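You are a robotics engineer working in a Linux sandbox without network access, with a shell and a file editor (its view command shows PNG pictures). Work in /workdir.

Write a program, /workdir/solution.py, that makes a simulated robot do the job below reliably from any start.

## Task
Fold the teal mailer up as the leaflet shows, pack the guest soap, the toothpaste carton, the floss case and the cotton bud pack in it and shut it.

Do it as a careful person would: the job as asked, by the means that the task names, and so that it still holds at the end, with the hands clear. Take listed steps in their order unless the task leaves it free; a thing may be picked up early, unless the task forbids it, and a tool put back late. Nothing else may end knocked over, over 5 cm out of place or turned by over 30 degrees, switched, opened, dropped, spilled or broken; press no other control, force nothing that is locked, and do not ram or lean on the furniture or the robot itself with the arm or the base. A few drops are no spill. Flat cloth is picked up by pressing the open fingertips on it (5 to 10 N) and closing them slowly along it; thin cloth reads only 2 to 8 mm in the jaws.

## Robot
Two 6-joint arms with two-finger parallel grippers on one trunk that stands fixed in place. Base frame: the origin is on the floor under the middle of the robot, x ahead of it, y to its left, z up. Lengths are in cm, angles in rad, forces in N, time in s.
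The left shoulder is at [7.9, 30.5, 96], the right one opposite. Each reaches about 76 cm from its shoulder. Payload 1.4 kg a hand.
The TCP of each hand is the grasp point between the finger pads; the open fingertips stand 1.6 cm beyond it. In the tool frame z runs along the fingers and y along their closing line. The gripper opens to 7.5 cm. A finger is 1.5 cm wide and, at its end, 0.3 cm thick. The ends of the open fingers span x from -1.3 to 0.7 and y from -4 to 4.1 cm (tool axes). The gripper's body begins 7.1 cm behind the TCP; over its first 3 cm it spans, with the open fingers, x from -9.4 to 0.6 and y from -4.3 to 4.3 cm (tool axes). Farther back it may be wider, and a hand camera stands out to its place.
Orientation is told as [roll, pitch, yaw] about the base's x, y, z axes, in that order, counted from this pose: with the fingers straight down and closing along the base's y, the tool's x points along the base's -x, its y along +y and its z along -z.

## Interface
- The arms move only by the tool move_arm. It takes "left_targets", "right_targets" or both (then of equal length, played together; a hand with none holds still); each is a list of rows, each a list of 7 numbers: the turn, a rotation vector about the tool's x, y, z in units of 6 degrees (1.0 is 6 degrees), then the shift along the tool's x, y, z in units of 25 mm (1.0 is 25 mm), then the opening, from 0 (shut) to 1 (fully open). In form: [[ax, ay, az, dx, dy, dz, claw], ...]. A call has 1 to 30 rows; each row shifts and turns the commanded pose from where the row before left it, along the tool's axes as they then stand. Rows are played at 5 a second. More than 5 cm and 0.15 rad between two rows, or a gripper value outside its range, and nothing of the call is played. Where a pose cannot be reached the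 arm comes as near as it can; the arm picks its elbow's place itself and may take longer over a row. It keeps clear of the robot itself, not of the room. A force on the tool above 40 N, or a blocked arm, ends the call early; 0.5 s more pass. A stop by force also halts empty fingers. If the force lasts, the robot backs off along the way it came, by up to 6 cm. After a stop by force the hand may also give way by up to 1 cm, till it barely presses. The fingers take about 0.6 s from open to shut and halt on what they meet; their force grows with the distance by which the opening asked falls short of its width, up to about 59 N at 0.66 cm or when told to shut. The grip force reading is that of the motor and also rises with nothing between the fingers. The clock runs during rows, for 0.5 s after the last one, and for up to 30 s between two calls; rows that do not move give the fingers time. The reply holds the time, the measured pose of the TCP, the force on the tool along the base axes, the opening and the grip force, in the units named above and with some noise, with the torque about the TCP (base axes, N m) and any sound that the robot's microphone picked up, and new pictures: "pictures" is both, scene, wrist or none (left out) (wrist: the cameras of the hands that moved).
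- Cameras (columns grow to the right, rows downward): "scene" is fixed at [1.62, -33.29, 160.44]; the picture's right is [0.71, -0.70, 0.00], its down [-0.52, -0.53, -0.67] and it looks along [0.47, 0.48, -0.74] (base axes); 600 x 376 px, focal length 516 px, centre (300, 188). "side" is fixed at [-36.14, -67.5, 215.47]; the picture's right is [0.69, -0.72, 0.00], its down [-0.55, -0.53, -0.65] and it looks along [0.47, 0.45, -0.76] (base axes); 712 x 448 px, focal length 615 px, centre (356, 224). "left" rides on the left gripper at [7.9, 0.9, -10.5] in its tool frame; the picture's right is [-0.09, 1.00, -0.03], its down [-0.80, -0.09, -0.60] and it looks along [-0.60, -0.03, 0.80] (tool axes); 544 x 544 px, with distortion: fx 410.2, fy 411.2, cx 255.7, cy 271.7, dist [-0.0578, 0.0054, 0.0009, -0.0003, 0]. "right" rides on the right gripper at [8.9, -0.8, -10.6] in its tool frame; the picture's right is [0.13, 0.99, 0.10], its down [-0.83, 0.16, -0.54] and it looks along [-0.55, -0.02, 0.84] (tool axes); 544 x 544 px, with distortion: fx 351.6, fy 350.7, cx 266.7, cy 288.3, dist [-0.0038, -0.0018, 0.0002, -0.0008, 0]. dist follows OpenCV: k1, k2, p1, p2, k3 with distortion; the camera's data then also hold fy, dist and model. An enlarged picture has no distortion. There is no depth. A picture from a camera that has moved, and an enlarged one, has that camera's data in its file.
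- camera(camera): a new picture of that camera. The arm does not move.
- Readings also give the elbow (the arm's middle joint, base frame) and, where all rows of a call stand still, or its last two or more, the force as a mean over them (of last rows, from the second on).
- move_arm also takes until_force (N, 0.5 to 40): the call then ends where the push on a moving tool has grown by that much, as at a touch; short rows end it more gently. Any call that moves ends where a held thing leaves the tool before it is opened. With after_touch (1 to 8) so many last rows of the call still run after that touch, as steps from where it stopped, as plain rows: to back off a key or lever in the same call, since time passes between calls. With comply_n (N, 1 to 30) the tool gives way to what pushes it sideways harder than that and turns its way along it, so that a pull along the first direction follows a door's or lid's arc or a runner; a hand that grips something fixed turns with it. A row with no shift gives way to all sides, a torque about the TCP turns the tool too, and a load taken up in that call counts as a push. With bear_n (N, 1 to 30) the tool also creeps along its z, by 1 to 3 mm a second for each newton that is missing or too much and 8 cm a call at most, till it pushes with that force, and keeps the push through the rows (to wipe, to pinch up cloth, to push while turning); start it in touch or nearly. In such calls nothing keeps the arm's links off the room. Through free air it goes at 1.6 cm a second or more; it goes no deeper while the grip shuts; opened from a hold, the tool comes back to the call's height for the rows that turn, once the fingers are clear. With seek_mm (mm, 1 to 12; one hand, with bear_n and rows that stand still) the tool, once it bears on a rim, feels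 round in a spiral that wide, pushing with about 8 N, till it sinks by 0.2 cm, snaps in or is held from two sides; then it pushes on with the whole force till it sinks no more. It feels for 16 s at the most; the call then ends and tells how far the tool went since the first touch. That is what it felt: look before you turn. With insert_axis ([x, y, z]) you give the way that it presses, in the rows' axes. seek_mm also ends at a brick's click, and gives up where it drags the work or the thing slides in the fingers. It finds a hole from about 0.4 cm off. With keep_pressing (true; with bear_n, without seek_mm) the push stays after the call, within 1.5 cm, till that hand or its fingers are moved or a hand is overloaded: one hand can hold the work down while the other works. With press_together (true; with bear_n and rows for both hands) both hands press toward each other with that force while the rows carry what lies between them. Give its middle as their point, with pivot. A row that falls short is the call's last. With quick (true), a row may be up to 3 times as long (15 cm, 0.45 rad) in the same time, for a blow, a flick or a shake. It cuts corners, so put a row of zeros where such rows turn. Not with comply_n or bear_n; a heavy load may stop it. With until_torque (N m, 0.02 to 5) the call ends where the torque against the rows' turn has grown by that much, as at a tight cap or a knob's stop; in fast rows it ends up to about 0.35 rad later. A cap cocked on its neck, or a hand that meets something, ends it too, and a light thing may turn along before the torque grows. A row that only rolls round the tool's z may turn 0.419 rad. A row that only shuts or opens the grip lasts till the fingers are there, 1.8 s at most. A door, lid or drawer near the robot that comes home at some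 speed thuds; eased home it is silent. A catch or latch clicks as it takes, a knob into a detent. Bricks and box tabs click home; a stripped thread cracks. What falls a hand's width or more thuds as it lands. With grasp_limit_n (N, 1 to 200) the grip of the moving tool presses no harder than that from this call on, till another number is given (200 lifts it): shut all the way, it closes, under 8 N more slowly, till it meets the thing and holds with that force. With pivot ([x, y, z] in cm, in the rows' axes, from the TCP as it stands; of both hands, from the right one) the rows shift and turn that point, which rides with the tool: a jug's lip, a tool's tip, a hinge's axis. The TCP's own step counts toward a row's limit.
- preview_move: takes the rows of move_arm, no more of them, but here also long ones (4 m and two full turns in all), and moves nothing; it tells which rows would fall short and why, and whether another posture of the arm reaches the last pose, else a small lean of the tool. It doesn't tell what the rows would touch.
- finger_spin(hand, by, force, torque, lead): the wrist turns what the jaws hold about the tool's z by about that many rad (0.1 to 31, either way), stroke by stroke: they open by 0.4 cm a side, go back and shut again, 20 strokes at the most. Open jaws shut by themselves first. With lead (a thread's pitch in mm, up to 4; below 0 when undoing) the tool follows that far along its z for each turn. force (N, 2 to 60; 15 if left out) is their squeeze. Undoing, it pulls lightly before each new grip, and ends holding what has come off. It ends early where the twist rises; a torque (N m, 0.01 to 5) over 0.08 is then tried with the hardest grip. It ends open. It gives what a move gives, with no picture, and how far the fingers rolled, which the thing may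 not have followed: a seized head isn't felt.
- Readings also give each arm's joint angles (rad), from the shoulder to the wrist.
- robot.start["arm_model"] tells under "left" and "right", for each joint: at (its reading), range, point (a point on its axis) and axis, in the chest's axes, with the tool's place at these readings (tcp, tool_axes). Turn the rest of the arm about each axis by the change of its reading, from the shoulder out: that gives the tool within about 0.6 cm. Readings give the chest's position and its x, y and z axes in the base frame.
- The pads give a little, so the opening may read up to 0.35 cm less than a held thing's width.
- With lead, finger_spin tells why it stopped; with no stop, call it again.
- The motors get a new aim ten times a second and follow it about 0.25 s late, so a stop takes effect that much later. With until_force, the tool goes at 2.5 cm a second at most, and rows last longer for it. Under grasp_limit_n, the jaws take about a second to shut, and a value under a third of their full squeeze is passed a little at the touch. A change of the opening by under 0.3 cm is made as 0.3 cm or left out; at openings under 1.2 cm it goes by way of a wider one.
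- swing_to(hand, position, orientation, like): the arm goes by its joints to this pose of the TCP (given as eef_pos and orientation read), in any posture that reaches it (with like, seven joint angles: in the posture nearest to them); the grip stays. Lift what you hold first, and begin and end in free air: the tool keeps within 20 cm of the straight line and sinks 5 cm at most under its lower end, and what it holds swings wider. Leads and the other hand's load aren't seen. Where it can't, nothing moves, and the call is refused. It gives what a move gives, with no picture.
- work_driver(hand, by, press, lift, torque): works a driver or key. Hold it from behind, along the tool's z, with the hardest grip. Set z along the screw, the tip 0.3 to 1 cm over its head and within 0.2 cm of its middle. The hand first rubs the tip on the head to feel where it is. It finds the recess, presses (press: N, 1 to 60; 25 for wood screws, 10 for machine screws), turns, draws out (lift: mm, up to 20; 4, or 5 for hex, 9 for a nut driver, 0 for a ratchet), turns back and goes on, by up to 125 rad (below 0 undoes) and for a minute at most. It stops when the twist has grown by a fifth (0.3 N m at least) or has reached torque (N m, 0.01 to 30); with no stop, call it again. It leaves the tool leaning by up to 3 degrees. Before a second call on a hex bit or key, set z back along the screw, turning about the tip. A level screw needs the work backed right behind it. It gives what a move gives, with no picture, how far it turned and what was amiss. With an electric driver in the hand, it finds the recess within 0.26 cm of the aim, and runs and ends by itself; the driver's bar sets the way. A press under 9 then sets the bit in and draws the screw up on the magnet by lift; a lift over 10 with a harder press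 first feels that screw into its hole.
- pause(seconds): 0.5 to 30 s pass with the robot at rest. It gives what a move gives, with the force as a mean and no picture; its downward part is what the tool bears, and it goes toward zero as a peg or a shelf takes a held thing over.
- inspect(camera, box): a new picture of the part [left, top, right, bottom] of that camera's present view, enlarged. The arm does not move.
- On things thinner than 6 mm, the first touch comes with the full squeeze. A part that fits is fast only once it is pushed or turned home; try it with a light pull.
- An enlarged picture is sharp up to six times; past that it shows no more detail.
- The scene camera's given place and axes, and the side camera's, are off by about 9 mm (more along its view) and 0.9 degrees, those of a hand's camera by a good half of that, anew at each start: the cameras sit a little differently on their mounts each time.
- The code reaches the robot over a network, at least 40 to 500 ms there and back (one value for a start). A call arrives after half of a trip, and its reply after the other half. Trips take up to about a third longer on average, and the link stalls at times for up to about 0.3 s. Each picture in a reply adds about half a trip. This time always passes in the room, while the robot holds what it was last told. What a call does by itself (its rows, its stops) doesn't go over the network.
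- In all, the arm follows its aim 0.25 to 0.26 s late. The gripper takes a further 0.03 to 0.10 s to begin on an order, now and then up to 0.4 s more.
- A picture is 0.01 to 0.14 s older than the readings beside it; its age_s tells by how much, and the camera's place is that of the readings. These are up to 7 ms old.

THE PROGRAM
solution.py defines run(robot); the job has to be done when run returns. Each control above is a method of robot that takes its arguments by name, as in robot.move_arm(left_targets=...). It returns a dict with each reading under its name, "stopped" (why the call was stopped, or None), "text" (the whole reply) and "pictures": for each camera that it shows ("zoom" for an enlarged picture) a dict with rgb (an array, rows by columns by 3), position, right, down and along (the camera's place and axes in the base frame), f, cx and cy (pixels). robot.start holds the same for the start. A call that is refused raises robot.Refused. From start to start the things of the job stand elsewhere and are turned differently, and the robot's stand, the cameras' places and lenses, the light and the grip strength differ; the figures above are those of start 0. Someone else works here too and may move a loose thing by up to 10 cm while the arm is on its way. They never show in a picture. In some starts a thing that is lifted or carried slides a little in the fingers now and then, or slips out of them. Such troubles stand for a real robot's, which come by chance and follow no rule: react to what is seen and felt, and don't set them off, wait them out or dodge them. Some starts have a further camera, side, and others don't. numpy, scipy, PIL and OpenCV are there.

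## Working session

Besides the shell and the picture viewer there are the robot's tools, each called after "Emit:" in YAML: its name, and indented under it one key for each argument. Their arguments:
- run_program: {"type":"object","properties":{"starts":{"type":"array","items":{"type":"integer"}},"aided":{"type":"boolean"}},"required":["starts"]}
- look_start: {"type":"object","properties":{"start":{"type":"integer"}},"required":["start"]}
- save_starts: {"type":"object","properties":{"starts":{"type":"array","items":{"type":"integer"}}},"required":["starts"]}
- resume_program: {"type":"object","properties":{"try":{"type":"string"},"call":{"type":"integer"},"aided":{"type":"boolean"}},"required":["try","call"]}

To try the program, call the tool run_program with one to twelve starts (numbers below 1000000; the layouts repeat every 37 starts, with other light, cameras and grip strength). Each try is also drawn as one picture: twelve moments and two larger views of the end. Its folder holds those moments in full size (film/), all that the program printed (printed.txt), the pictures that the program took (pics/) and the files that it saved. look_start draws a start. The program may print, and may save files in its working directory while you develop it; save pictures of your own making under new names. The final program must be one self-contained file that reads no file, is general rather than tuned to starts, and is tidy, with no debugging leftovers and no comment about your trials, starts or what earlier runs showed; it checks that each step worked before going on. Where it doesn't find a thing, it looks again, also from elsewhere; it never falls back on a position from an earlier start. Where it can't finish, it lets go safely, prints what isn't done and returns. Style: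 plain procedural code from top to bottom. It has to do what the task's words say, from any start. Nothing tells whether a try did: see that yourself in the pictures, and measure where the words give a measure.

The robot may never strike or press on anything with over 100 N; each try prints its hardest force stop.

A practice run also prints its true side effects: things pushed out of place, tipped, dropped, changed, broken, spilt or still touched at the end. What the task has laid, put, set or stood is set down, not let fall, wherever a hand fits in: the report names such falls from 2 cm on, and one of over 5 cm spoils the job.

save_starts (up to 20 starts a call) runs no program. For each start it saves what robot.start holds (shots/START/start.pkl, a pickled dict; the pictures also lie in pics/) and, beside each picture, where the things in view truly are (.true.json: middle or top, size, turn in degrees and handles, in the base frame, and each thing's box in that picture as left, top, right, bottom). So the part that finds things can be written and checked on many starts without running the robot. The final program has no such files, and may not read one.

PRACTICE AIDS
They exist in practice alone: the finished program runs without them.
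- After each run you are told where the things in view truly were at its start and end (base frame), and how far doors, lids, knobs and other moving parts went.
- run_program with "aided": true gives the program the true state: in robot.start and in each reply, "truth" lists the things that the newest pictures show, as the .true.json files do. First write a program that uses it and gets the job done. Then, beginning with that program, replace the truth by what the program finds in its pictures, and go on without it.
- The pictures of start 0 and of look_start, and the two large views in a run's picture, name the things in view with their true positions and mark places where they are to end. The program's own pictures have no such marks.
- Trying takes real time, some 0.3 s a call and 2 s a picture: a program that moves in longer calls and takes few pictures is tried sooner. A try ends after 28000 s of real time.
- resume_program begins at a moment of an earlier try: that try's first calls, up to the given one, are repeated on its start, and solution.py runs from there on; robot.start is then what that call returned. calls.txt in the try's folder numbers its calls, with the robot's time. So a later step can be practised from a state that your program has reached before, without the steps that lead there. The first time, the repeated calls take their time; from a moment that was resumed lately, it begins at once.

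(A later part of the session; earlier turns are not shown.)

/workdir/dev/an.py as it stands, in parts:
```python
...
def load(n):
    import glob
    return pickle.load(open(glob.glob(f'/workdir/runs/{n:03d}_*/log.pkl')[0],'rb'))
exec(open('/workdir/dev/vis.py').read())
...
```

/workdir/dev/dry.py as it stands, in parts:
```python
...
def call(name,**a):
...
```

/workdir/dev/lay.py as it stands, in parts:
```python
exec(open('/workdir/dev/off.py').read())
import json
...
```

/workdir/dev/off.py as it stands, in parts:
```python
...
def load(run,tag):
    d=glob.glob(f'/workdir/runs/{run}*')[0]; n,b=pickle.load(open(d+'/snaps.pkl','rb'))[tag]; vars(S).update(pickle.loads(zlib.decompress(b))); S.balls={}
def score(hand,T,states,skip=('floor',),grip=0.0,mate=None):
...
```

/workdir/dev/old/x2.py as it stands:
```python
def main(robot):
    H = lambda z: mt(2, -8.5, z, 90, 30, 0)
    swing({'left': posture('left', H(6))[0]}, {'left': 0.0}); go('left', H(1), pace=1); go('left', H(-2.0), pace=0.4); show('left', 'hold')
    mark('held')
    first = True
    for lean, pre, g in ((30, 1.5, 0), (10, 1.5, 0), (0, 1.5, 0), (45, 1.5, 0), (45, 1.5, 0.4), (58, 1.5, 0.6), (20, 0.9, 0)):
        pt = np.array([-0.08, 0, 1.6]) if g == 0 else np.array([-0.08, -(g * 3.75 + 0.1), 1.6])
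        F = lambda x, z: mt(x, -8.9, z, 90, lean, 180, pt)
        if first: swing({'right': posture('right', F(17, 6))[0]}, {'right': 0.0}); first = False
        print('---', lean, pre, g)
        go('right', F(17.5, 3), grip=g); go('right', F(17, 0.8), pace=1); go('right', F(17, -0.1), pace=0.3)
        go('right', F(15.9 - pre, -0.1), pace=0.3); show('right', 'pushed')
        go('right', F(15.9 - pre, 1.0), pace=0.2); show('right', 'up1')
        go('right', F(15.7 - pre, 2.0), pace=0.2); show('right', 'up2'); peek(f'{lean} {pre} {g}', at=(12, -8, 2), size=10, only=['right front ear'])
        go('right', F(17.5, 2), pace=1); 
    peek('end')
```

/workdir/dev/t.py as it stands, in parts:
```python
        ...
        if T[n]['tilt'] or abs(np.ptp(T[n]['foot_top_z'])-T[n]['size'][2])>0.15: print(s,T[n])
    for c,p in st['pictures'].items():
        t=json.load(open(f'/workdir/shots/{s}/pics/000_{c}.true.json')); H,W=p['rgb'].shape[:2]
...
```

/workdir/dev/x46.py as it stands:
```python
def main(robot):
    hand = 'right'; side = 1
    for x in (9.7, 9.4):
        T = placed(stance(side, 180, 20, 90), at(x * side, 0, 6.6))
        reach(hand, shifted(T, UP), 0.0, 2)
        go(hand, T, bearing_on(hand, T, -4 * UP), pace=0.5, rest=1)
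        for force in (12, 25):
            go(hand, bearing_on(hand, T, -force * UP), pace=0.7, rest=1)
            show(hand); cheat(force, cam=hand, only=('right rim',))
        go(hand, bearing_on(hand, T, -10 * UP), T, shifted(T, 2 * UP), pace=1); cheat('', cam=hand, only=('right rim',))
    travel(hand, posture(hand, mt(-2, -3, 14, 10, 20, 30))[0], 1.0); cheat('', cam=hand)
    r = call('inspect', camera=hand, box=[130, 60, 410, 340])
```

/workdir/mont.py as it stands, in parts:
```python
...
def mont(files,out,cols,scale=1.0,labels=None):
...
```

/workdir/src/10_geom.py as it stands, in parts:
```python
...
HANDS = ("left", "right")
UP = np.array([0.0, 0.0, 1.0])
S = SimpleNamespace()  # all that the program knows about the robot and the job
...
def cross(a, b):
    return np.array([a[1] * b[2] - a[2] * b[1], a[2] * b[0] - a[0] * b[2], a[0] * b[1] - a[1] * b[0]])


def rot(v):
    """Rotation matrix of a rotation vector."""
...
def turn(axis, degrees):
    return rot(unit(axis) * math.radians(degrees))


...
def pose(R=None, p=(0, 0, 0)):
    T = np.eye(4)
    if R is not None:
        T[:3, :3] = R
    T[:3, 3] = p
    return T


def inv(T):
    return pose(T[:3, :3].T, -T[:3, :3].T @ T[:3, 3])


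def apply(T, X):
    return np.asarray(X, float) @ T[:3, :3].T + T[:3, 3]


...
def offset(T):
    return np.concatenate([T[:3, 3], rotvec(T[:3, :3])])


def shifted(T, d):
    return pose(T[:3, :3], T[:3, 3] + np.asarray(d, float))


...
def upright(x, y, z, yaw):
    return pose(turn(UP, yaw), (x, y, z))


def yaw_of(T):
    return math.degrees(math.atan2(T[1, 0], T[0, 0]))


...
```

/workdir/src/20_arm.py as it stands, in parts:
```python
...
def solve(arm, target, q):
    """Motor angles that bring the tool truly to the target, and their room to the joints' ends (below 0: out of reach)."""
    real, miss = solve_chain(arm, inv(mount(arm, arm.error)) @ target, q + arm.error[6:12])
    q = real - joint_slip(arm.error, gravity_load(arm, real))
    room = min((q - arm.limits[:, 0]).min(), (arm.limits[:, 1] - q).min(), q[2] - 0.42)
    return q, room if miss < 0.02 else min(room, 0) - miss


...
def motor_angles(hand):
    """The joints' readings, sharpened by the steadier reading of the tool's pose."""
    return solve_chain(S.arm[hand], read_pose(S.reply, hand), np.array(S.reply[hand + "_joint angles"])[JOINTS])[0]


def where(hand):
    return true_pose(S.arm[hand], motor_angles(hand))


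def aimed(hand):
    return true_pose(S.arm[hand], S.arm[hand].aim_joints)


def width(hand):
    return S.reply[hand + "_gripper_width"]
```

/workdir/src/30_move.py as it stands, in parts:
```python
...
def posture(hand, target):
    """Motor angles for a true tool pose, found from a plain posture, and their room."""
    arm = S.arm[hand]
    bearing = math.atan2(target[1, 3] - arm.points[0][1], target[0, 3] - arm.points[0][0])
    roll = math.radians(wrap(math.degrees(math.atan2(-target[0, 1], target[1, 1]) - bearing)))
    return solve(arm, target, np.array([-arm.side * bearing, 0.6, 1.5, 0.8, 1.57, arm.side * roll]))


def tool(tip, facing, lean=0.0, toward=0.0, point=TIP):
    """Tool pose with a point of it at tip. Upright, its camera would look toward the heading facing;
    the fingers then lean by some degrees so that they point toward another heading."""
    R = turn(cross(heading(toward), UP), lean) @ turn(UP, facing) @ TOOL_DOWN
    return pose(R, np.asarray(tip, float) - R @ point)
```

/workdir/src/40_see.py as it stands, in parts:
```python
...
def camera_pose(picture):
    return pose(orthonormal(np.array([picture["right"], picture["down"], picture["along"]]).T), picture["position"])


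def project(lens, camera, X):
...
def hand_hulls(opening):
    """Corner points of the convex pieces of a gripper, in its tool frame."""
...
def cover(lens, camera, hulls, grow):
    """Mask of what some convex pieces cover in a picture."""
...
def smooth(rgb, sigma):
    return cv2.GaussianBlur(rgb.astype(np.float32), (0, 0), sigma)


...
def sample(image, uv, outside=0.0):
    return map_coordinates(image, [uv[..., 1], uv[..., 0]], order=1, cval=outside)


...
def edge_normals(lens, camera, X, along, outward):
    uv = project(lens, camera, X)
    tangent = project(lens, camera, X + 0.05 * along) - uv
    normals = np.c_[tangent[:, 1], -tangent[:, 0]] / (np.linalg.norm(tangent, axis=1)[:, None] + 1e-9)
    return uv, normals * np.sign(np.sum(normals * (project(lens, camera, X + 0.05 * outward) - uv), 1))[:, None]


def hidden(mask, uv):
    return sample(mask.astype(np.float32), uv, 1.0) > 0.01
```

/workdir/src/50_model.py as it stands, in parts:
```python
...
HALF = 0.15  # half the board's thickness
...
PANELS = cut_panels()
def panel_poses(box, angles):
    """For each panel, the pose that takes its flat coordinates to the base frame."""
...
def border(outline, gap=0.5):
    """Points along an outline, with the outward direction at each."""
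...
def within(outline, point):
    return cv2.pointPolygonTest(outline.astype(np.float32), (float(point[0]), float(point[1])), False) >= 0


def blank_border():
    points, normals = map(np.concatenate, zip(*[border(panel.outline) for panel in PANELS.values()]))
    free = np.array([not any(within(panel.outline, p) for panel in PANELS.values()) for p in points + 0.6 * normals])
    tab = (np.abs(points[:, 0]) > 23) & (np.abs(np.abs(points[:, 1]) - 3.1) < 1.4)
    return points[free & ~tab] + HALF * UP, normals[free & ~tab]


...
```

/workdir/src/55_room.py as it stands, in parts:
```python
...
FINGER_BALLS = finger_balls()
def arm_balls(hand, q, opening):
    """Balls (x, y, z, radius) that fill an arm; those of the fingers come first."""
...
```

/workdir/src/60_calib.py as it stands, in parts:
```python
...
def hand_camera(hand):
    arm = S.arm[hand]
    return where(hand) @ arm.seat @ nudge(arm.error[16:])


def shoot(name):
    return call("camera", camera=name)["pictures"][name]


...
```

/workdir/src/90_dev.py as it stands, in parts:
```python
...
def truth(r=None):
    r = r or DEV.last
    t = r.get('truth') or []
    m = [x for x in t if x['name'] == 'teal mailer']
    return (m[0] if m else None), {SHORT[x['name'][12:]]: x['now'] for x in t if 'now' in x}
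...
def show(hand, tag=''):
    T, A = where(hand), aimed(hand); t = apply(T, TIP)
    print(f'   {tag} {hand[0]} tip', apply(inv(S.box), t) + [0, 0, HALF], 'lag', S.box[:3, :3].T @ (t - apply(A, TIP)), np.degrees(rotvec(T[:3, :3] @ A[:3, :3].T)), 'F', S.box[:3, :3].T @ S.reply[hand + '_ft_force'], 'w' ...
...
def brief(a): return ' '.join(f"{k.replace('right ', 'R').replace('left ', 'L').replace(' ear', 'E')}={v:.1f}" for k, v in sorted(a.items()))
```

View /workdir/m.png

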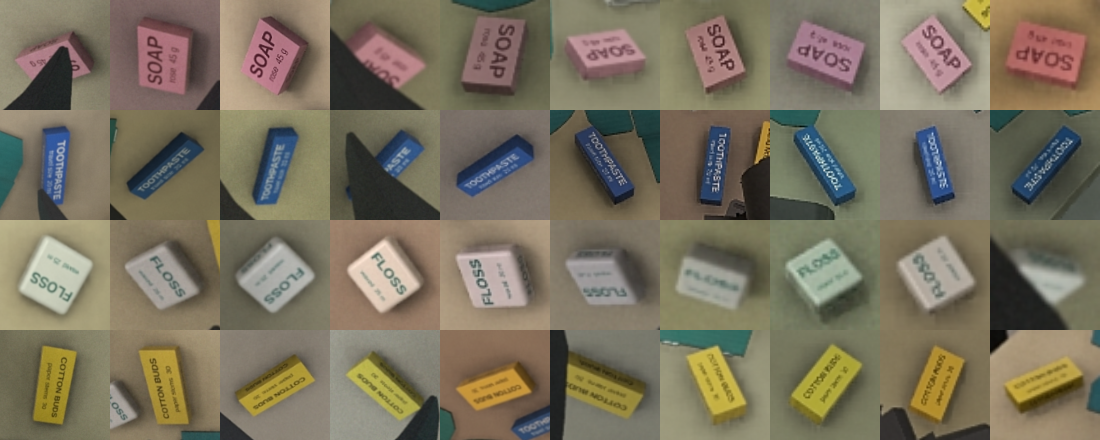

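```bash
cd /workdir; cat > src/62_views.py <<'E'
# ---------------------------------------------------------------- views

def camera_of(name):
    """Lens and true pose of a camera."""
    return (S.arm[name].lens, hand_camera(name)) if name in HANDS else (S.fixed[name].picture, S.fixed[name].pose)


def robot_mask(name, lens, camera):
    """Mask of what the arms hide from a camera."""
    mask = cover(lens, camera, [apply(where(hand), hull) for hand in HANDS for hull in hand_hulls(width(hand))], 7).astype(np.uint8)
    for hand in set(HANDS) - {name}:
        balls = arm_balls(hand, motor_angles(hand), 0)[2 * len(FINGER_BALLS):]
        for uv, depth, radius in zip(project(lens, camera, balls[:, :3]), apply(inv(camera), balls[:, :3])[:, 2], balls[:, 3]):
            if depth > radius + 2:
                cv2.circle(mask, (int(uv[0]), int(uv[1])), int(lens["f"] * (1.15 * radius + 0.3) / depth), 1, -1)
    return mask > 0


def make_view(name, picture, camera):
    """A picture with its camera's true pose, and its colours as they differ from the table's."""
    r, g, b = cv2.split(smooth(picture["rgb"], 0.8) + 4)
    view = SimpleNamespace(name=name, lens=picture, camera=camera, blocked=robot_mask(name, picture, camera).astype(np.float32))
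    colours = np.log(r / g), np.log(b / g), np.log(g)
    spots = np.array([(x, y, S.table) for x in range(35, 63) for y in range(-45, 46)], float)
    uv = project(picture, camera, spots[apply(inv(camera), spots)[:, 2] > 5])
    tones = np.array([sample(image, uv) for image in colours]).T[sample(view.blocked, uv, 1.0) == 0]
    tones = tones[(tones[:, 0] > -0.15) & (tones[:, 2] > 3.9)]
    if len(tones) > 40:
        S.table_tone[name] = np.median(tones, 0)
    view.red, view.blue, view.light = (image - np.float32(level) for image, level in zip(colours, S.table_tone.get(name, (0.04, -0.17, 4.8))))
    view.teal = np.clip(np.minimum((-view.red - 0.12) / 0.35, (0.62 - view.blue) / 0.2), 0, 1)
    return view


def take_view(name, centre=None, size=22.0):
    """A new view; that of a fixed camera is enlarged to some centimetres around a centre."""
    lens, camera = camera_of(name)
    if name in HANDS or centre is None:
        return make_view(name, shoot(name), camera)
    full = np.array(lens["rgb"].shape[1::-1])
    half = np.minimum(lens["f"] * size / np.linalg.norm(centre - camera[:3, 3]) * np.array([1.2, 0.9]), full / 2)
    middle = np.clip(project(lens, camera, centre), half, full - half)
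    picture = call("inspect", camera=name, box=[int(v) for v in (*(middle - half), *(middle + half))])["pictures"]["zoom"]
    return make_view(name, picture, camera @ inv(S.fixed[name].stated) @ camera_pose(picture))


E
cat > src/64_track.py <<'E'
# ---------------------------------------------------------------- seeing how the mailer stands and is folded

def descendants(name):
    return [name] + [d for child, panel in PANELS.items() if panel.parent == name for d in descendants(child)]


def panel_edges():
    """Points on all cut edges and creases, and a raster of the flat blank that tells each place's panel."""
    rows, raster = [], np.full((480, 430), 255, np.uint8)
    for k, (name, panel) in enumerate(PANELS.items()):
        cv2.fillPoly(raster, [np.round((panel.outline + (24, 13)) * 10).astype(np.int32)[:, ::-1]], k)
        for p, n in zip(*border(panel.outline)):
            if not is_tab(p) and not any(o.parent == name and within(o.outline, p + 0.4 * n) for o in PANELS.values()):
                rows.append((p, n, k, panel.parent is not None and n @ panel.way < -0.99))
    points, out, panel, crease = map(np.array, zip(*rows))
    moves = {name: np.isin(panel, [list(PANELS).index(d) for d in descendants(name)]) for name in PANELS}
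    return SimpleNamespace(points=points, out=out, panel=panel, crease=crease, moves=moves, raster=raster)


EDGES = panel_edges()


def edges_in(view, box, angles, chosen=EDGES.moves["floor"]):
    """Those of some edge points that a view should show: their places, pixels, outward normals and weights."""
    poses, eye = np.array(list(panel_poses(box, angles).values())), view.camera[:3, 3]
    bent = np.abs([angles[name] for name in PANELS])[EDGES.panel] > 35
    index = np.flatnonzero(chosen & (bent | ~EDGES.crease))
    T = poses[EDGES.panel[index]]
    X = np.einsum("nij,nj->ni", T[:, :3, :3], EDGES.points[index]) + T[:, :3, 3]
    out = np.einsum("nij,nj->ni", T[:, :3, :3], EDGES.out[index])
    facing = np.sum((eye - X) * T[:, :3, 2], 1) / np.linalg.norm(eye - X, axis=1)
    X = X + HALF * np.sign(facing)[:, None] * (T[:, :3, 2] - EDGES.crease[index, None] * out)
    near, far = ((Y - poses[:, None, :3, 3]) @ poses[:, :3, :3] for Y in (X - 0.1 * out, eye))
    share = near[..., 2:] / (near[..., 2:] - far[..., 2:] + 1e-9)
    cell = np.clip((near + share * (far - near))[..., :2] * 10 + (240, 130), 0, (479, 429)).astype(int)
    covered = ((share[..., 0] > 0) & (share[..., 0] < 1) & (EDGES.raster[cell[..., 0], cell[..., 1]] == np.arange(len(poses))[:, None])).any(0)
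    uv, normals = edge_normals(view.lens, view.camera, X, np.cross(T[:, :3, 2], out), out)
    k = ~covered & (np.abs(facing) > 0.08) & ((X - eye) @ view.camera[:3, 2] > 4) & (sample(view.blocked, uv, 1.0) == 0)
    weight = np.minimum(1, np.abs(facing) / 0.3) * np.where(EDGES.crease[index], 0.5, 1)
    return SimpleNamespace(index=index[k], places=X[k], uv=uv[k], normals=normals[k], weight=weight[k])


def edge_evidence(view, edges, reach):
    """For each edge point, how far outward the best end of a teal face lies within some pixels, and how clear it is."""
    t = np.arange(-reach - 2.5, reach + 2.6)
    uv = edges.uv[:, None] + t[None, :, None] * edges.normals[:, None]
    teal, light, free = sample(view.teal, uv), sample(view.light, uv), sample(view.blocked, uv, 1.0) == 0
    steps = (np.maximum(0, teal[:, :-3] - teal[:, 3:]) / 0.3 + np.abs(light[:, :-3] - light[:, 3:]) / 0.2) * teal[:, :-3] * free[:, 3:]
    t, k = t[:-3] + 1.5, np.arange(len(uv))
    i = 1 + np.argmax((steps * (1 - 0.45 * (t / reach) ** 2))[:, 1:-1], 1)
    a, b, c = steps[k, i - 1], steps[k, i], steps[k, i + 1]
    return t[i] + np.clip(0.5 * (a - c) / np.minimum(a - 2 * b + c, -1e-6), -1, 1), np.tanh(b * b), teal[:, 0] + ~free[:, 0]


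def agreement(views, box, angles, chosen, reach):
    """How well some edges agree with the views, and how many of their points these show."""
    score = count = 0.0
    for view in views:
        edges = edges_in(view, box, angles, chosen)
        shift, clear, teal = edge_evidence(view, edges, reach)
        score += edges.weight @ (clear * (1 - 0.5 * (shift / reach) ** 2) - 0.3 - 0.7 * (teal < 0.3))
        count += edges.weight.sum()
    return score, count


def search_place(views, distance, degrees):
    """The pose within some distance and turn at which the mailer's silhouette fits the teal in the views best."""
    steps = np.arange(-distance, distance + 0.1, 1.0)
    shifts, best = np.array([(a, b, 0) for a in steps for b in steps]), (-np.inf, None)
    votes = [cv2.GaussianBlur((2 * view.teal - 1) * (1 - view.blocked), (0, 0), 4) for view in views]
    for yaw in np.linspace(-degrees, degrees, 1 + 2 * math.ceil(degrees / 4)):
        box, scores = S.box @ pose(turn(UP, yaw)), -0.2 * np.linalg.norm(shifts, axis=1)
        hulls = [apply(T, np.c_[PANELS[name].outline, 0 * PANELS[name].outline[:, 0]]) for name, T in panel_poses(box, S.angles).items()]
        for view, vote in zip(views, votes):
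            edges = edges_in(SimpleNamespace(lens=view.lens, camera=view.camera, blocked=0 * vote), box, S.angles)
            k = np.flatnonzero(~hidden(cover(view.lens, view.camera, hulls, 0), edges.uv + 10 * edges.normals))[::2]
            uv = project(view.lens, view.camera, edges.places[k] + shifts[:, None])
            scores = scores + (sample(vote, uv - 8 * edges.normals[k]) - sample(vote, uv + 8 * edges.normals[k])).sum(1)
        best = max(best, (scores.max(), shifted(box, shifts[scores.argmax()])), key=lambda b: b[0])
    return best[1]


def search_angle(views, box, angles, name, spread):
    """The angle of a hinge that the views agree with best, given how far it may be from the expected one."""
    chosen = EDGES.moves[name] & ~EDGES.moves["lid"] if name == "back" else EDGES.moves[name]
    step = 3 if name == "lid" or "outer" in name else 5
    trials = [a for a in S.angles[name] + step * np.arange(-60, 61) if -45 < a < 175 and abs(a - S.angles[name]) <= 2.5 * spread]
    return max(trials, key=lambda a: agreement(views, box, angles | {name: a}, chosen, 6)[0] - 1.5 * abs(a - S.angles[name]) / spread)


def refine(views, box, angles, spreads, reaches):
    """Fit the mailer's pose, its hinges and small corrections of the cameras to the edges in the views."""
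    names = list(PANELS)[1:]
    prior = np.concatenate([[2.0, 2.0, 6.0], [spreads[name] for name in names]] + [view.doubt for view in views]) ** -2.0
    total = np.zeros(len(prior))
    for reach in reaches:
        information, pull, poses = np.diag(prior), -prior * total, panel_poses(box, angles)
        for v, view in enumerate(views):
            edges = edges_in(view, box, angles)
            shift, clear, _ = edge_evidence(view, edges, reach)
            X, J = edges.places, np.zeros((len(shift), len(prior)))
            slope = np.array([np.sum((project(view.lens, view.camera, X + d) - edges.uv) * edges.normals, 1) for d in 0.01 * np.eye(3)]).T / 0.01
            J[:, :2], J[:, 2] = slope[:, :2], np.radians(np.cross(X - box[:3, 3], slope)[:, 2])
            for j, name in enumerate(names):
                centre, axis = apply(poses[name], PANELS[name].crease), poses[name][:3, :3] @ cross(PANELS[name].way, UP)
                J[:, 3 + j] = np.radians(np.cross(X - centre, slope) @ axis) * EDGES.moves[name][edges.index]
            J[:, 19 + 6 * v:25 + 6 * v] = -np.c_[slope, np.cross(X - view.camera[:3, 3], slope)]
            weight = 0.1 * edges.weight * clear / (1 + (2.5 * shift / reach) ** 2)
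            information, pull = information + J.T @ (J * weight[:, None]), pull + J.T @ (weight * shift)
        step = np.linalg.solve(information, pull)
        total += step
        box = upright(box[0, 3] + step[0], box[1, 3] + step[1], box[2, 3], yaw_of(box) + step[2])
        angles = angles | {name: angles[name] + d for name, d in zip(names, step[3:])}
        for view, d in zip(views, step[19:].reshape(-1, 6)):
            view.camera = pose(rot(d[3:]) @ view.camera[:3, :3], view.camera[:3, 3] + d[:3])
    return box, angles


def fit_mailer(views, box, folded):
    """The pose and the angles found from a guess of the pose, and how well they agree with the views."""
    views = [SimpleNamespace(**vars(view)) for view in views]
    spreads = {name: 40.0 if name in folded else 8.0 if name in S.loose else 0.7 for name in PANELS}
    angles = dict(S.angles)
    for reaches in ((12, 9, 6), (6, 4, 3, 3)):
        for name in PANELS:
            if spreads[name] > 1:
                angles[name] = search_angle(views, box, angles, name, spreads[name])
        box, angles = refine(views, box, angles, spreads, reaches)
    score, count = agreement(views, box, angles, EDGES.moves["floor"], 3)
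    return score / (count + 20), box, angles


def interpret(views, folded, moved):
    fits = [fit_mailer(views, search_place(views, moved, 3 * moved) if moved else S.box, folded)]
    if fits[0][0] < 0.3:
        fits.append(fit_mailer(views, search_place(views, 12, 40), folded))
    return max(fits, key=lambda fit: fit[0])


def sight(name, wanted):
    """How much a camera would see of the mailer, above all of some panels."""
    lens, camera = camera_of(name)
    edges = edges_in(SimpleNamespace(lens=lens, camera=camera, blocked=robot_mask(name, lens, camera).astype(np.float32)), S.box, S.angles)
    return 0.1 * edges.weight.sum() + sum(min(30, edges.weight @ EDGES.moves[panel][edges.index]) for panel in wanted)


def mailer_view(name):
    corners = np.vstack([apply(T, np.c_[PANELS[n].outline, 0 * PANELS[n].outline[:, 0]]) for n, T in panel_poses(S.box, S.angles).items()])
    centre = (corners.min(0) + corners.max(0)) / 2
    return with_doubt(take_view(name, centre, np.linalg.norm(corners - centre, axis=1).max() + 2))


def with_doubt(view):
    strain = np.linalg.norm(offset(inv(aimed(view.name)) @ where(view.name))[:3]) if view.name in HANDS else 0
    view.doubt = (1 + 0.3 * strain) * np.repeat([0.12, 0.005] if view.name in HANDS else [0.3, 0.002], 3)
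    return view


E
python3 - <<'E'
s=open('/workdir/src/50_model.py').read()
s=s.replace('''def blank_border():''','''def is_tab(point):
    return abs(point[0]) > 23 and abs(abs(point[1]) - 3.1) < 1.4


def blank_border():''').replace("tab = (np.abs(points[:, 0]) > 23) & (np.abs(np.abs(points[:, 1]) - 3.1) < 1.4)","tab = np.array([is_tab(p) for p in points])")
open('/workdir/src/50_model.py','w').write(s)
s=open('/workdir/src/40_see.py').read()
s=s.replace('''    return map_coordinates(image, [uv[..., 1], uv[..., 0]], order=1, cval=outside)''','''    return map_coordinates(image, [uv[..., 1], uv[..., 0]], order=1, cval=outside, prefilter=False)''')
open('/workdir/src/40_see.py','w').write(s)
E
cat > dev/tv.py <<'E'
"""offline test of the tracker on old logs"""
exec(open('/workdir/dev/off.py').read()); import time
sys.path.insert(0,'/workdir'); from mont import mont
rng=np.random.default_rng(0); ims=[]; lab=[]; errs={}
def draw(v,box,ang):
    im=v.lens['rgb'].astype(np.float32); im=np.clip(im*min(2.2,215/np.percentile(im,98)),0,255).astype(np.uint8)[...,::-1].copy()
    e=edges_in(v,box,ang)
    for u in e.uv: cv2.circle(im,(int(u[0]+.5),int(u[1]+.5)),1,(0,0,255),-1)
    return im
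for run in sys.argv[1:]:
    L=pickle.load(open(glob.glob(f'/workdir/runs/{run}*')[0]+'/log.pkl','rb')); groups=[]
    for e in L:
        if 'state' not in e: continue
        if groups and groups[-1][-1]['n']==e['n']-1: groups[-1].append(e)
        else: groups.append([e])
    for g in groups:
        vars(S).update(g[0]['state']); S.reply=g[0]['last']; S.table_tone=getattr(S,'table_tone',{}); views=[]; true=dict(S.angles); m=None
        for e in g:
            (c,p),=e['reply']['pictures'].items(); p['rgb']=cv2.imdecode(p['png'],1)
            if c=='zoom': c=min(S.fixed,key=lambda k:np.linalg.norm(S.fixed[k].stated[:3,3]-p['position'])); cam=S.fixed[c].pose@inv(S.fixed[c].stated)@camera_pose(p)
            else: cam=hand_camera(c)
            views.append(with_doubt(make_view(c,p,cam))); mm,a=truth(e['reply']); m=mm or m; true.update(a)
        if m is None: continue
        true={k:true.get(k,0.) for k in PANELS}; B=upright(m['centre'][0]+S.gauge[0],m['centre'][1]+S.gauge[1],S.box[2,3],m['yaw'])
        folded=[k for k in PANELS if abs(true[k]-S.angles.get(k,0))>15]; S.loose={k for k in PANELS if abs(true[k])>3 and not any(w in k for w in ('rim','inner','outer'))}|{k for k in PANELS if 'inner' in k and 3<true[k]<40}
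        if true['left rim']>75: S.loose-={'front','back','left front ear','left back ear'}
        if true['right rim']>75: S.loose-={'right front ear','right back ear'}
        folded=[k for k in folded if 'rim' not in k]
        S.angles={k:true[k]+(rng.normal(0,15) if k in folded else rng.normal(0,5) if k in S.loose else 0) for k in PANELS}; S.box=B@upright(*rng.normal(0,.3,2),0,rng.normal(0,1.5))
        t=time.time(); q,box,ang=interpret(views,folded,0); d=inv(B)@box
        err={k:ang[k]-true[k] for k in PANELS}
        for k in set(folded)|S.loose: errs.setdefault(k.split()[-1],[]).append(err[k])
        bad={k:v for k,v in err.items() if abs(v)>4}
        print(run,g[0]['n'],''.join(v.name[:2] for v in views),f'q{q:.2f} t{time.time()-t:.1f}',d[:2,3],f'{yaw_of(d):.1f}',brief(bad))
        if bad or q<0.3: ims+=[draw(v,box,ang) for v in views]; lab+=[f"{run} {g[0]['n']}"]*len(views)
print({k:(round(np.median(v),1),round(np.percentile(np.abs(v),80),1)) for k,v in errs.items()})
if ims: mont(ims[:8],'/workdir/m.png',4,0.7,lab[:8])
E
python3 dev/tv.py 063 066 069 | sed 's/np.float64//g'
```

```text
063 229 si q0.56 t0.1 [ 0.19 -0.01] -0.0 
063 234 ri q0.46 t0.1 [0.09 0.17] -0.2 flap=-5.5
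063 237 siri q0.60 t0.3 [0.04 0.14] -0.1 
063 244 ri q0.19 t0.3 [ 0.   -0.25] 1.2 LbackE=-6.3 LfrontE=7.5 RbackE=4.4
063 247 siri q0.54 t0.2 [-0.17 -0.05] -0.3 LbackE=-6.0
063 256 si q0.45 t0.1 [-0.    0.12] -0.3 LbackE=11.3 lid=-5.7
063 265 le q0.30 t0.1 [-0.03 -0.3 ] -0.8 back=-7.1 flap=-10.0 front=7.9 LfrontE=5.0 lid=9.4
063 268 sile q0.58 t0.3 [0.05 0.12] -0.4 
063 274 le q0.38 t0.1 [-0.32 -0.38] -0.9 flap=7.9 RbackE=-4.8
063 277 silesi q0.58 t0.4 [ 0.09 -0.09] -0.4 RfrontE=-5.4
063 284 le q0.47 t0.1 [0.15 0.18] 0.3 front=7.1 LfrontE=7.1
063 288 si q0.52 t0.1 [0.04 0.03] -0.7 RbackE=-7.1
063 293 le q0.49 t0.1 [-0.2   0.19] 0.4 back=-6.1 flap=5.2 LbackE=6.1 LfrontE=-4.9 RbackE=6.0 RfrontE=7.0
063 297 si q0.51 t0.1 [0.11 0.11] -0.1 RbackE=-4.0
063 314 sile q0.55 t0.2 [-0.07 -0.04] -0.1 RbackE=-13.0 RfrontE=-5.9
063 321 si q0.46 t0.2 [ 0.2  -0.14] -0.5 LfrontE=-16.5 Linner=49.1 RfrontE=5.3
063 329 si q0.45 t0.4 [ 0.28 -0.02] 0.4 LbackE=-12.3 Linner=20.1 lid=-5.9
063 333 si q0.44 t0.4 [ 0.16 -0.  ] -0.4 front=-12.0 LbackE=-9.6 lid=-5.7 RbackE=-6.4 RfrontE=8.2
066 336 si q0.53 t0.1 [ 0.13 -0.1 ] -0.0 flap=-5.7
066 340 si q0.51 t0.1 [ 0.29 -0.13] -0.2 flap=-5.3
066 357 si q0.49 t0.1 [ 0.22 -0.08] -0.2 flap=-5.2 RfrontE=11.4
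066 363 si q0.46 t0.2 [ 0.15 -0.1 ] -0.4 Rinner=-10.1 Router=-4.4
066 369 si q0.46 t0.1 [ 0.05 -0.02] -0.3 Rinner=-42.6
066 373 si q0.48 t0.0 [ 0.13 -0.06] -0.1 flap=-7.5
066 378 si q0.53 t0.1 [ 0.12 -0.12] -0.2 
066 384 si q0.50 t0.1 [0.11 0.01] -0.0 flap=-4.8
066 389 ri q0.46 t0.1 [0.09 0.08] -0.3 
066 392 ri q0.57 t0.1 [-0.08  0.09] -0.6 lid=7.6 Rwing=-4.2
066 397 si q0.52 t0.1 [ 0.02 -0.06] -0.1 
066 404 si q0.47 t0.1 [-0.14  0.09] -0.6 Rwing=-6.7
066 409 le q0.34 t0.1 [-0.14  0.18] -0.6 flap=-7.2 Lwing=-11.6
066 412 le q0.25 t0.3 [0.13 0.35] -0.2 flap=21.8 Lwing=-55.0
066 417 si q0.50 t0.1 [-0.11  0.14] 0.1 
066 419 si q0.51 t0.1 [-0.13  0.13] 0.1 flap=6.4 Rwing=6.0
069 435 siri q0.46 t0.2 [-0.19 -0.21] 0.2 
069 438 siri q0.27 t0.4 [-0.34 -0.08] 0.2 flap=-4.2 lid=6.8 Rwing=5.0
069 441 scri q-0.06 t0.5 [-0.96 -0.  ] -1.6 flap=-4.5 Lwing=-5.5 lid=4.2
069 444 siri q0.46 t0.1 [ 0.12 -0.04] -0.4 flap=-5.7
069 447 siri q0.33 t0.1 [-0.12 -0.2 ] -0.5 Rwing=13.0
069 451 sc q0.25 t0.2 [ 0.7 -1.1] -0.2 lid=-11.2 Rwing=16.7
069 456 si q0.13 t0.4 [ 0.83 -0.25] -0.6 flap=8.5 Lwing=-7.6 lid=42.3 Rwing=4.4
069 458 si q0.54 t0.1 [ 0.13 -0.15] -0.4 
069 460 si q0.54 t0.1 [ 0.17 -0.18] -0.4 flap=4.7 Lwing=-4.1
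069 464 si q0.49 t0.1 [ 0.16 -0.09] -0.3 flap=4.1 lid=-4.1
069 468 si q0.50 t0.1 [ 0.07 -0.06] -0.3 flap=4.7
{'ear': ((-0.7), (6.0)), 'front': ((0.4), (1.9)), 'flap': ((-2.6), (5.6)), 'back': ((-0.6), (3.6)), 'lid': ((0.2), (4.1)), 'inner': ((-0.5), (38.1)), 'outer': ((-1.5), (3.8)), 'wing': ((-1.0), (5.7))}
```

View /workdir/m.png

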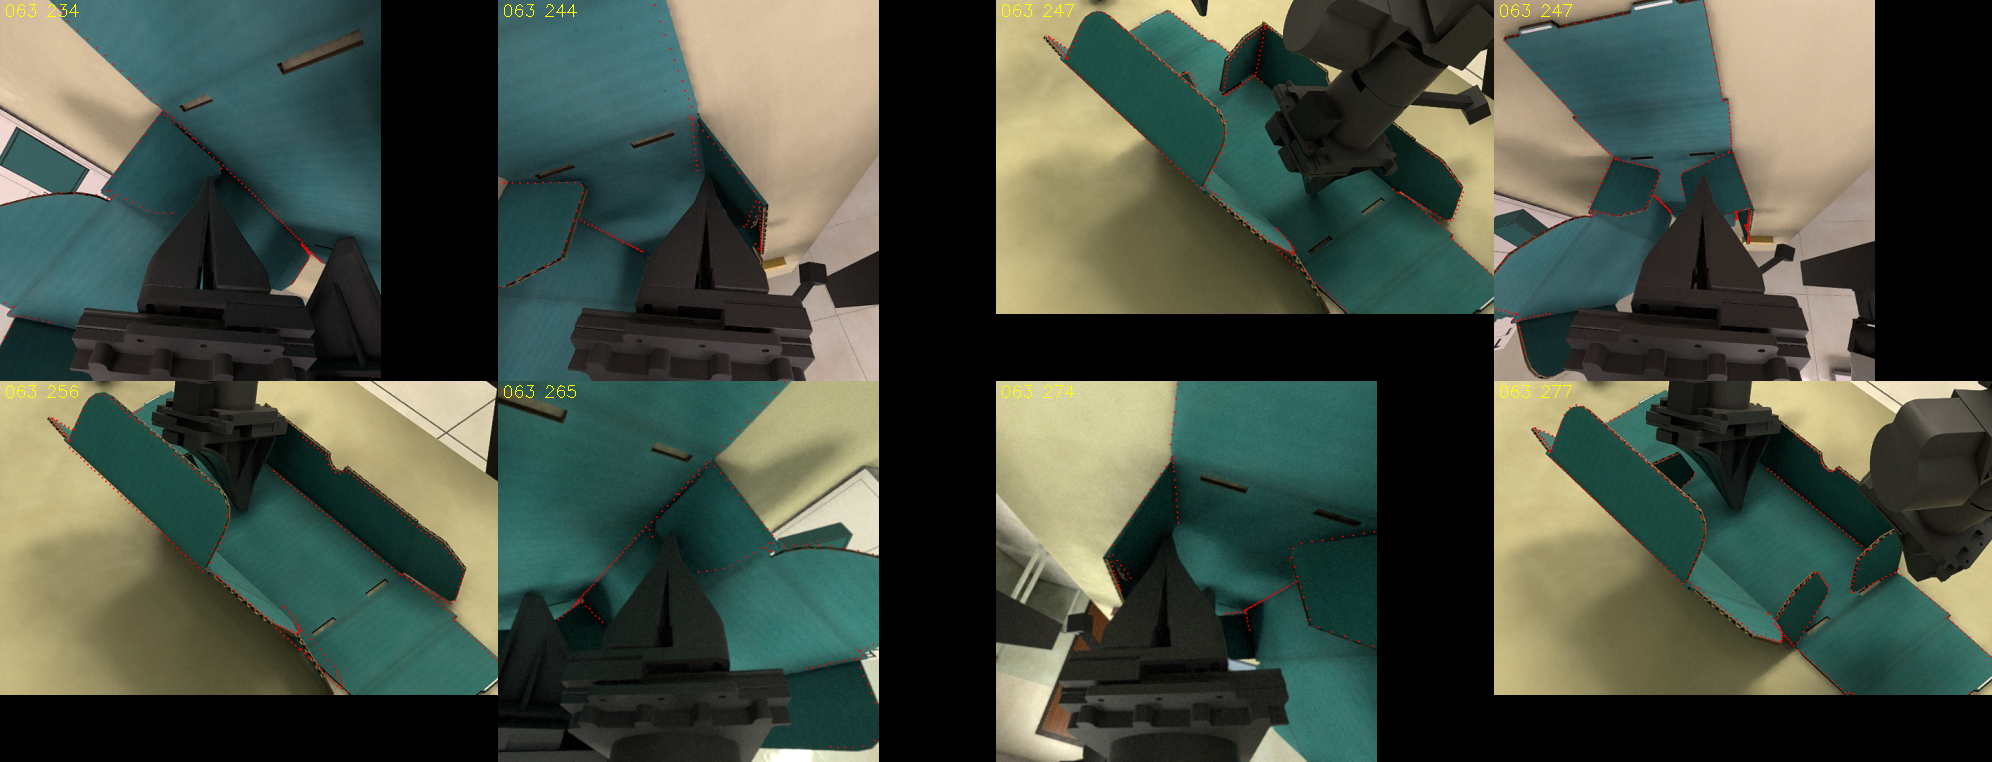

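```bash
cd /workdir; cat > dev/t.py <<'E'
exec(open('/workdir/dev/off.py').read()); load('016','cal')
h='right'; sh=S.arm[h].points[0]; print(sh,S.arm[h].points[1],S.table, np.degrees(S.arm[h].limits).round(0).tolist())
def maxr(f,l,t,z=0.5,tilt=0):
    best=0
    for r in np.arange(40,76,0.5):
        T=tool((sh[0]+r*math.cos(.3),sh[1]+r*math.sin(.3),S.table+z),17+f,l,17+t)@pose(turn(UP,tilt)); q,room=posture(h,T)
        if room>0.02: b=arm_balls(h,q,0.0)[2*len(FINGER_BALLS):]; best=f'{r}/{(b[:,2]-b[:,3]).min()-S.table:.1f}'
    return best
for f in (0,20,40,60,90,110): print('facing',f,[maxr(f,l,f) for l in (-20,0,20,35,45,50)])
print('flat',[maxr(90,l,0,z) for l,z in ((15,.5),(40,.5),(55,.5),(60,1),(68,2))],[maxr(112,l,0,z) for l,z in ((40,.5),(55,1))])
print('tilt',[maxr(0,l,0,0.9,20) for l in (50,54,57)])
E
python3 dev/t.py
```

```text
[  6.02 -30.01  91.89] [  7.72 -28.96  95.98] 73.40444720205632 [[-148.0, 173.0], [-88.0, 118.0], [2.0, 175.0], [-88.0, 88.0], [2.0, 178.0], [-118.0, 118.0]]
facing 0 ['40.5/5.6', '49.5/8.9', '58.5/8.2', '65.0/4.5', '69.0/1.9', '71.0/0.5']
facing 20 ['41.5/5.6', '50.0/8.9', '58.5/8.2', '64.5/4.6', '68.0/1.9', '70.0/0.5']
facing 40 ['43.5/5.6', '50.5/8.9', '57.5/8.2', '62.5/4.6', '65.5/1.9', '67.0/0.5']
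facing 60 ['46.5/5.6', '51.5/8.9', '56.0/8.3', '59.0/4.6', '61.0/1.9', '61.5/0.5']
facing 90 ['52.5/5.6', '53.5/8.9', '53.5/8.3', '53.0/4.6', '52.0/1.8', '51.0/0.4']
facing 110 ['57.0/5.6', '55.0/8.9', '52.0/8.3', 0, 0, 0]
flat ['60.5/7.8', '70.0/4.8', '74.5/2.5', '75.5/2.2', '75.5/1.8'] ['71.5/3.0', '75.0/0.7']
tilt ['71.0/1.3', '72.0/0.2', '73.0/-0.6']
```

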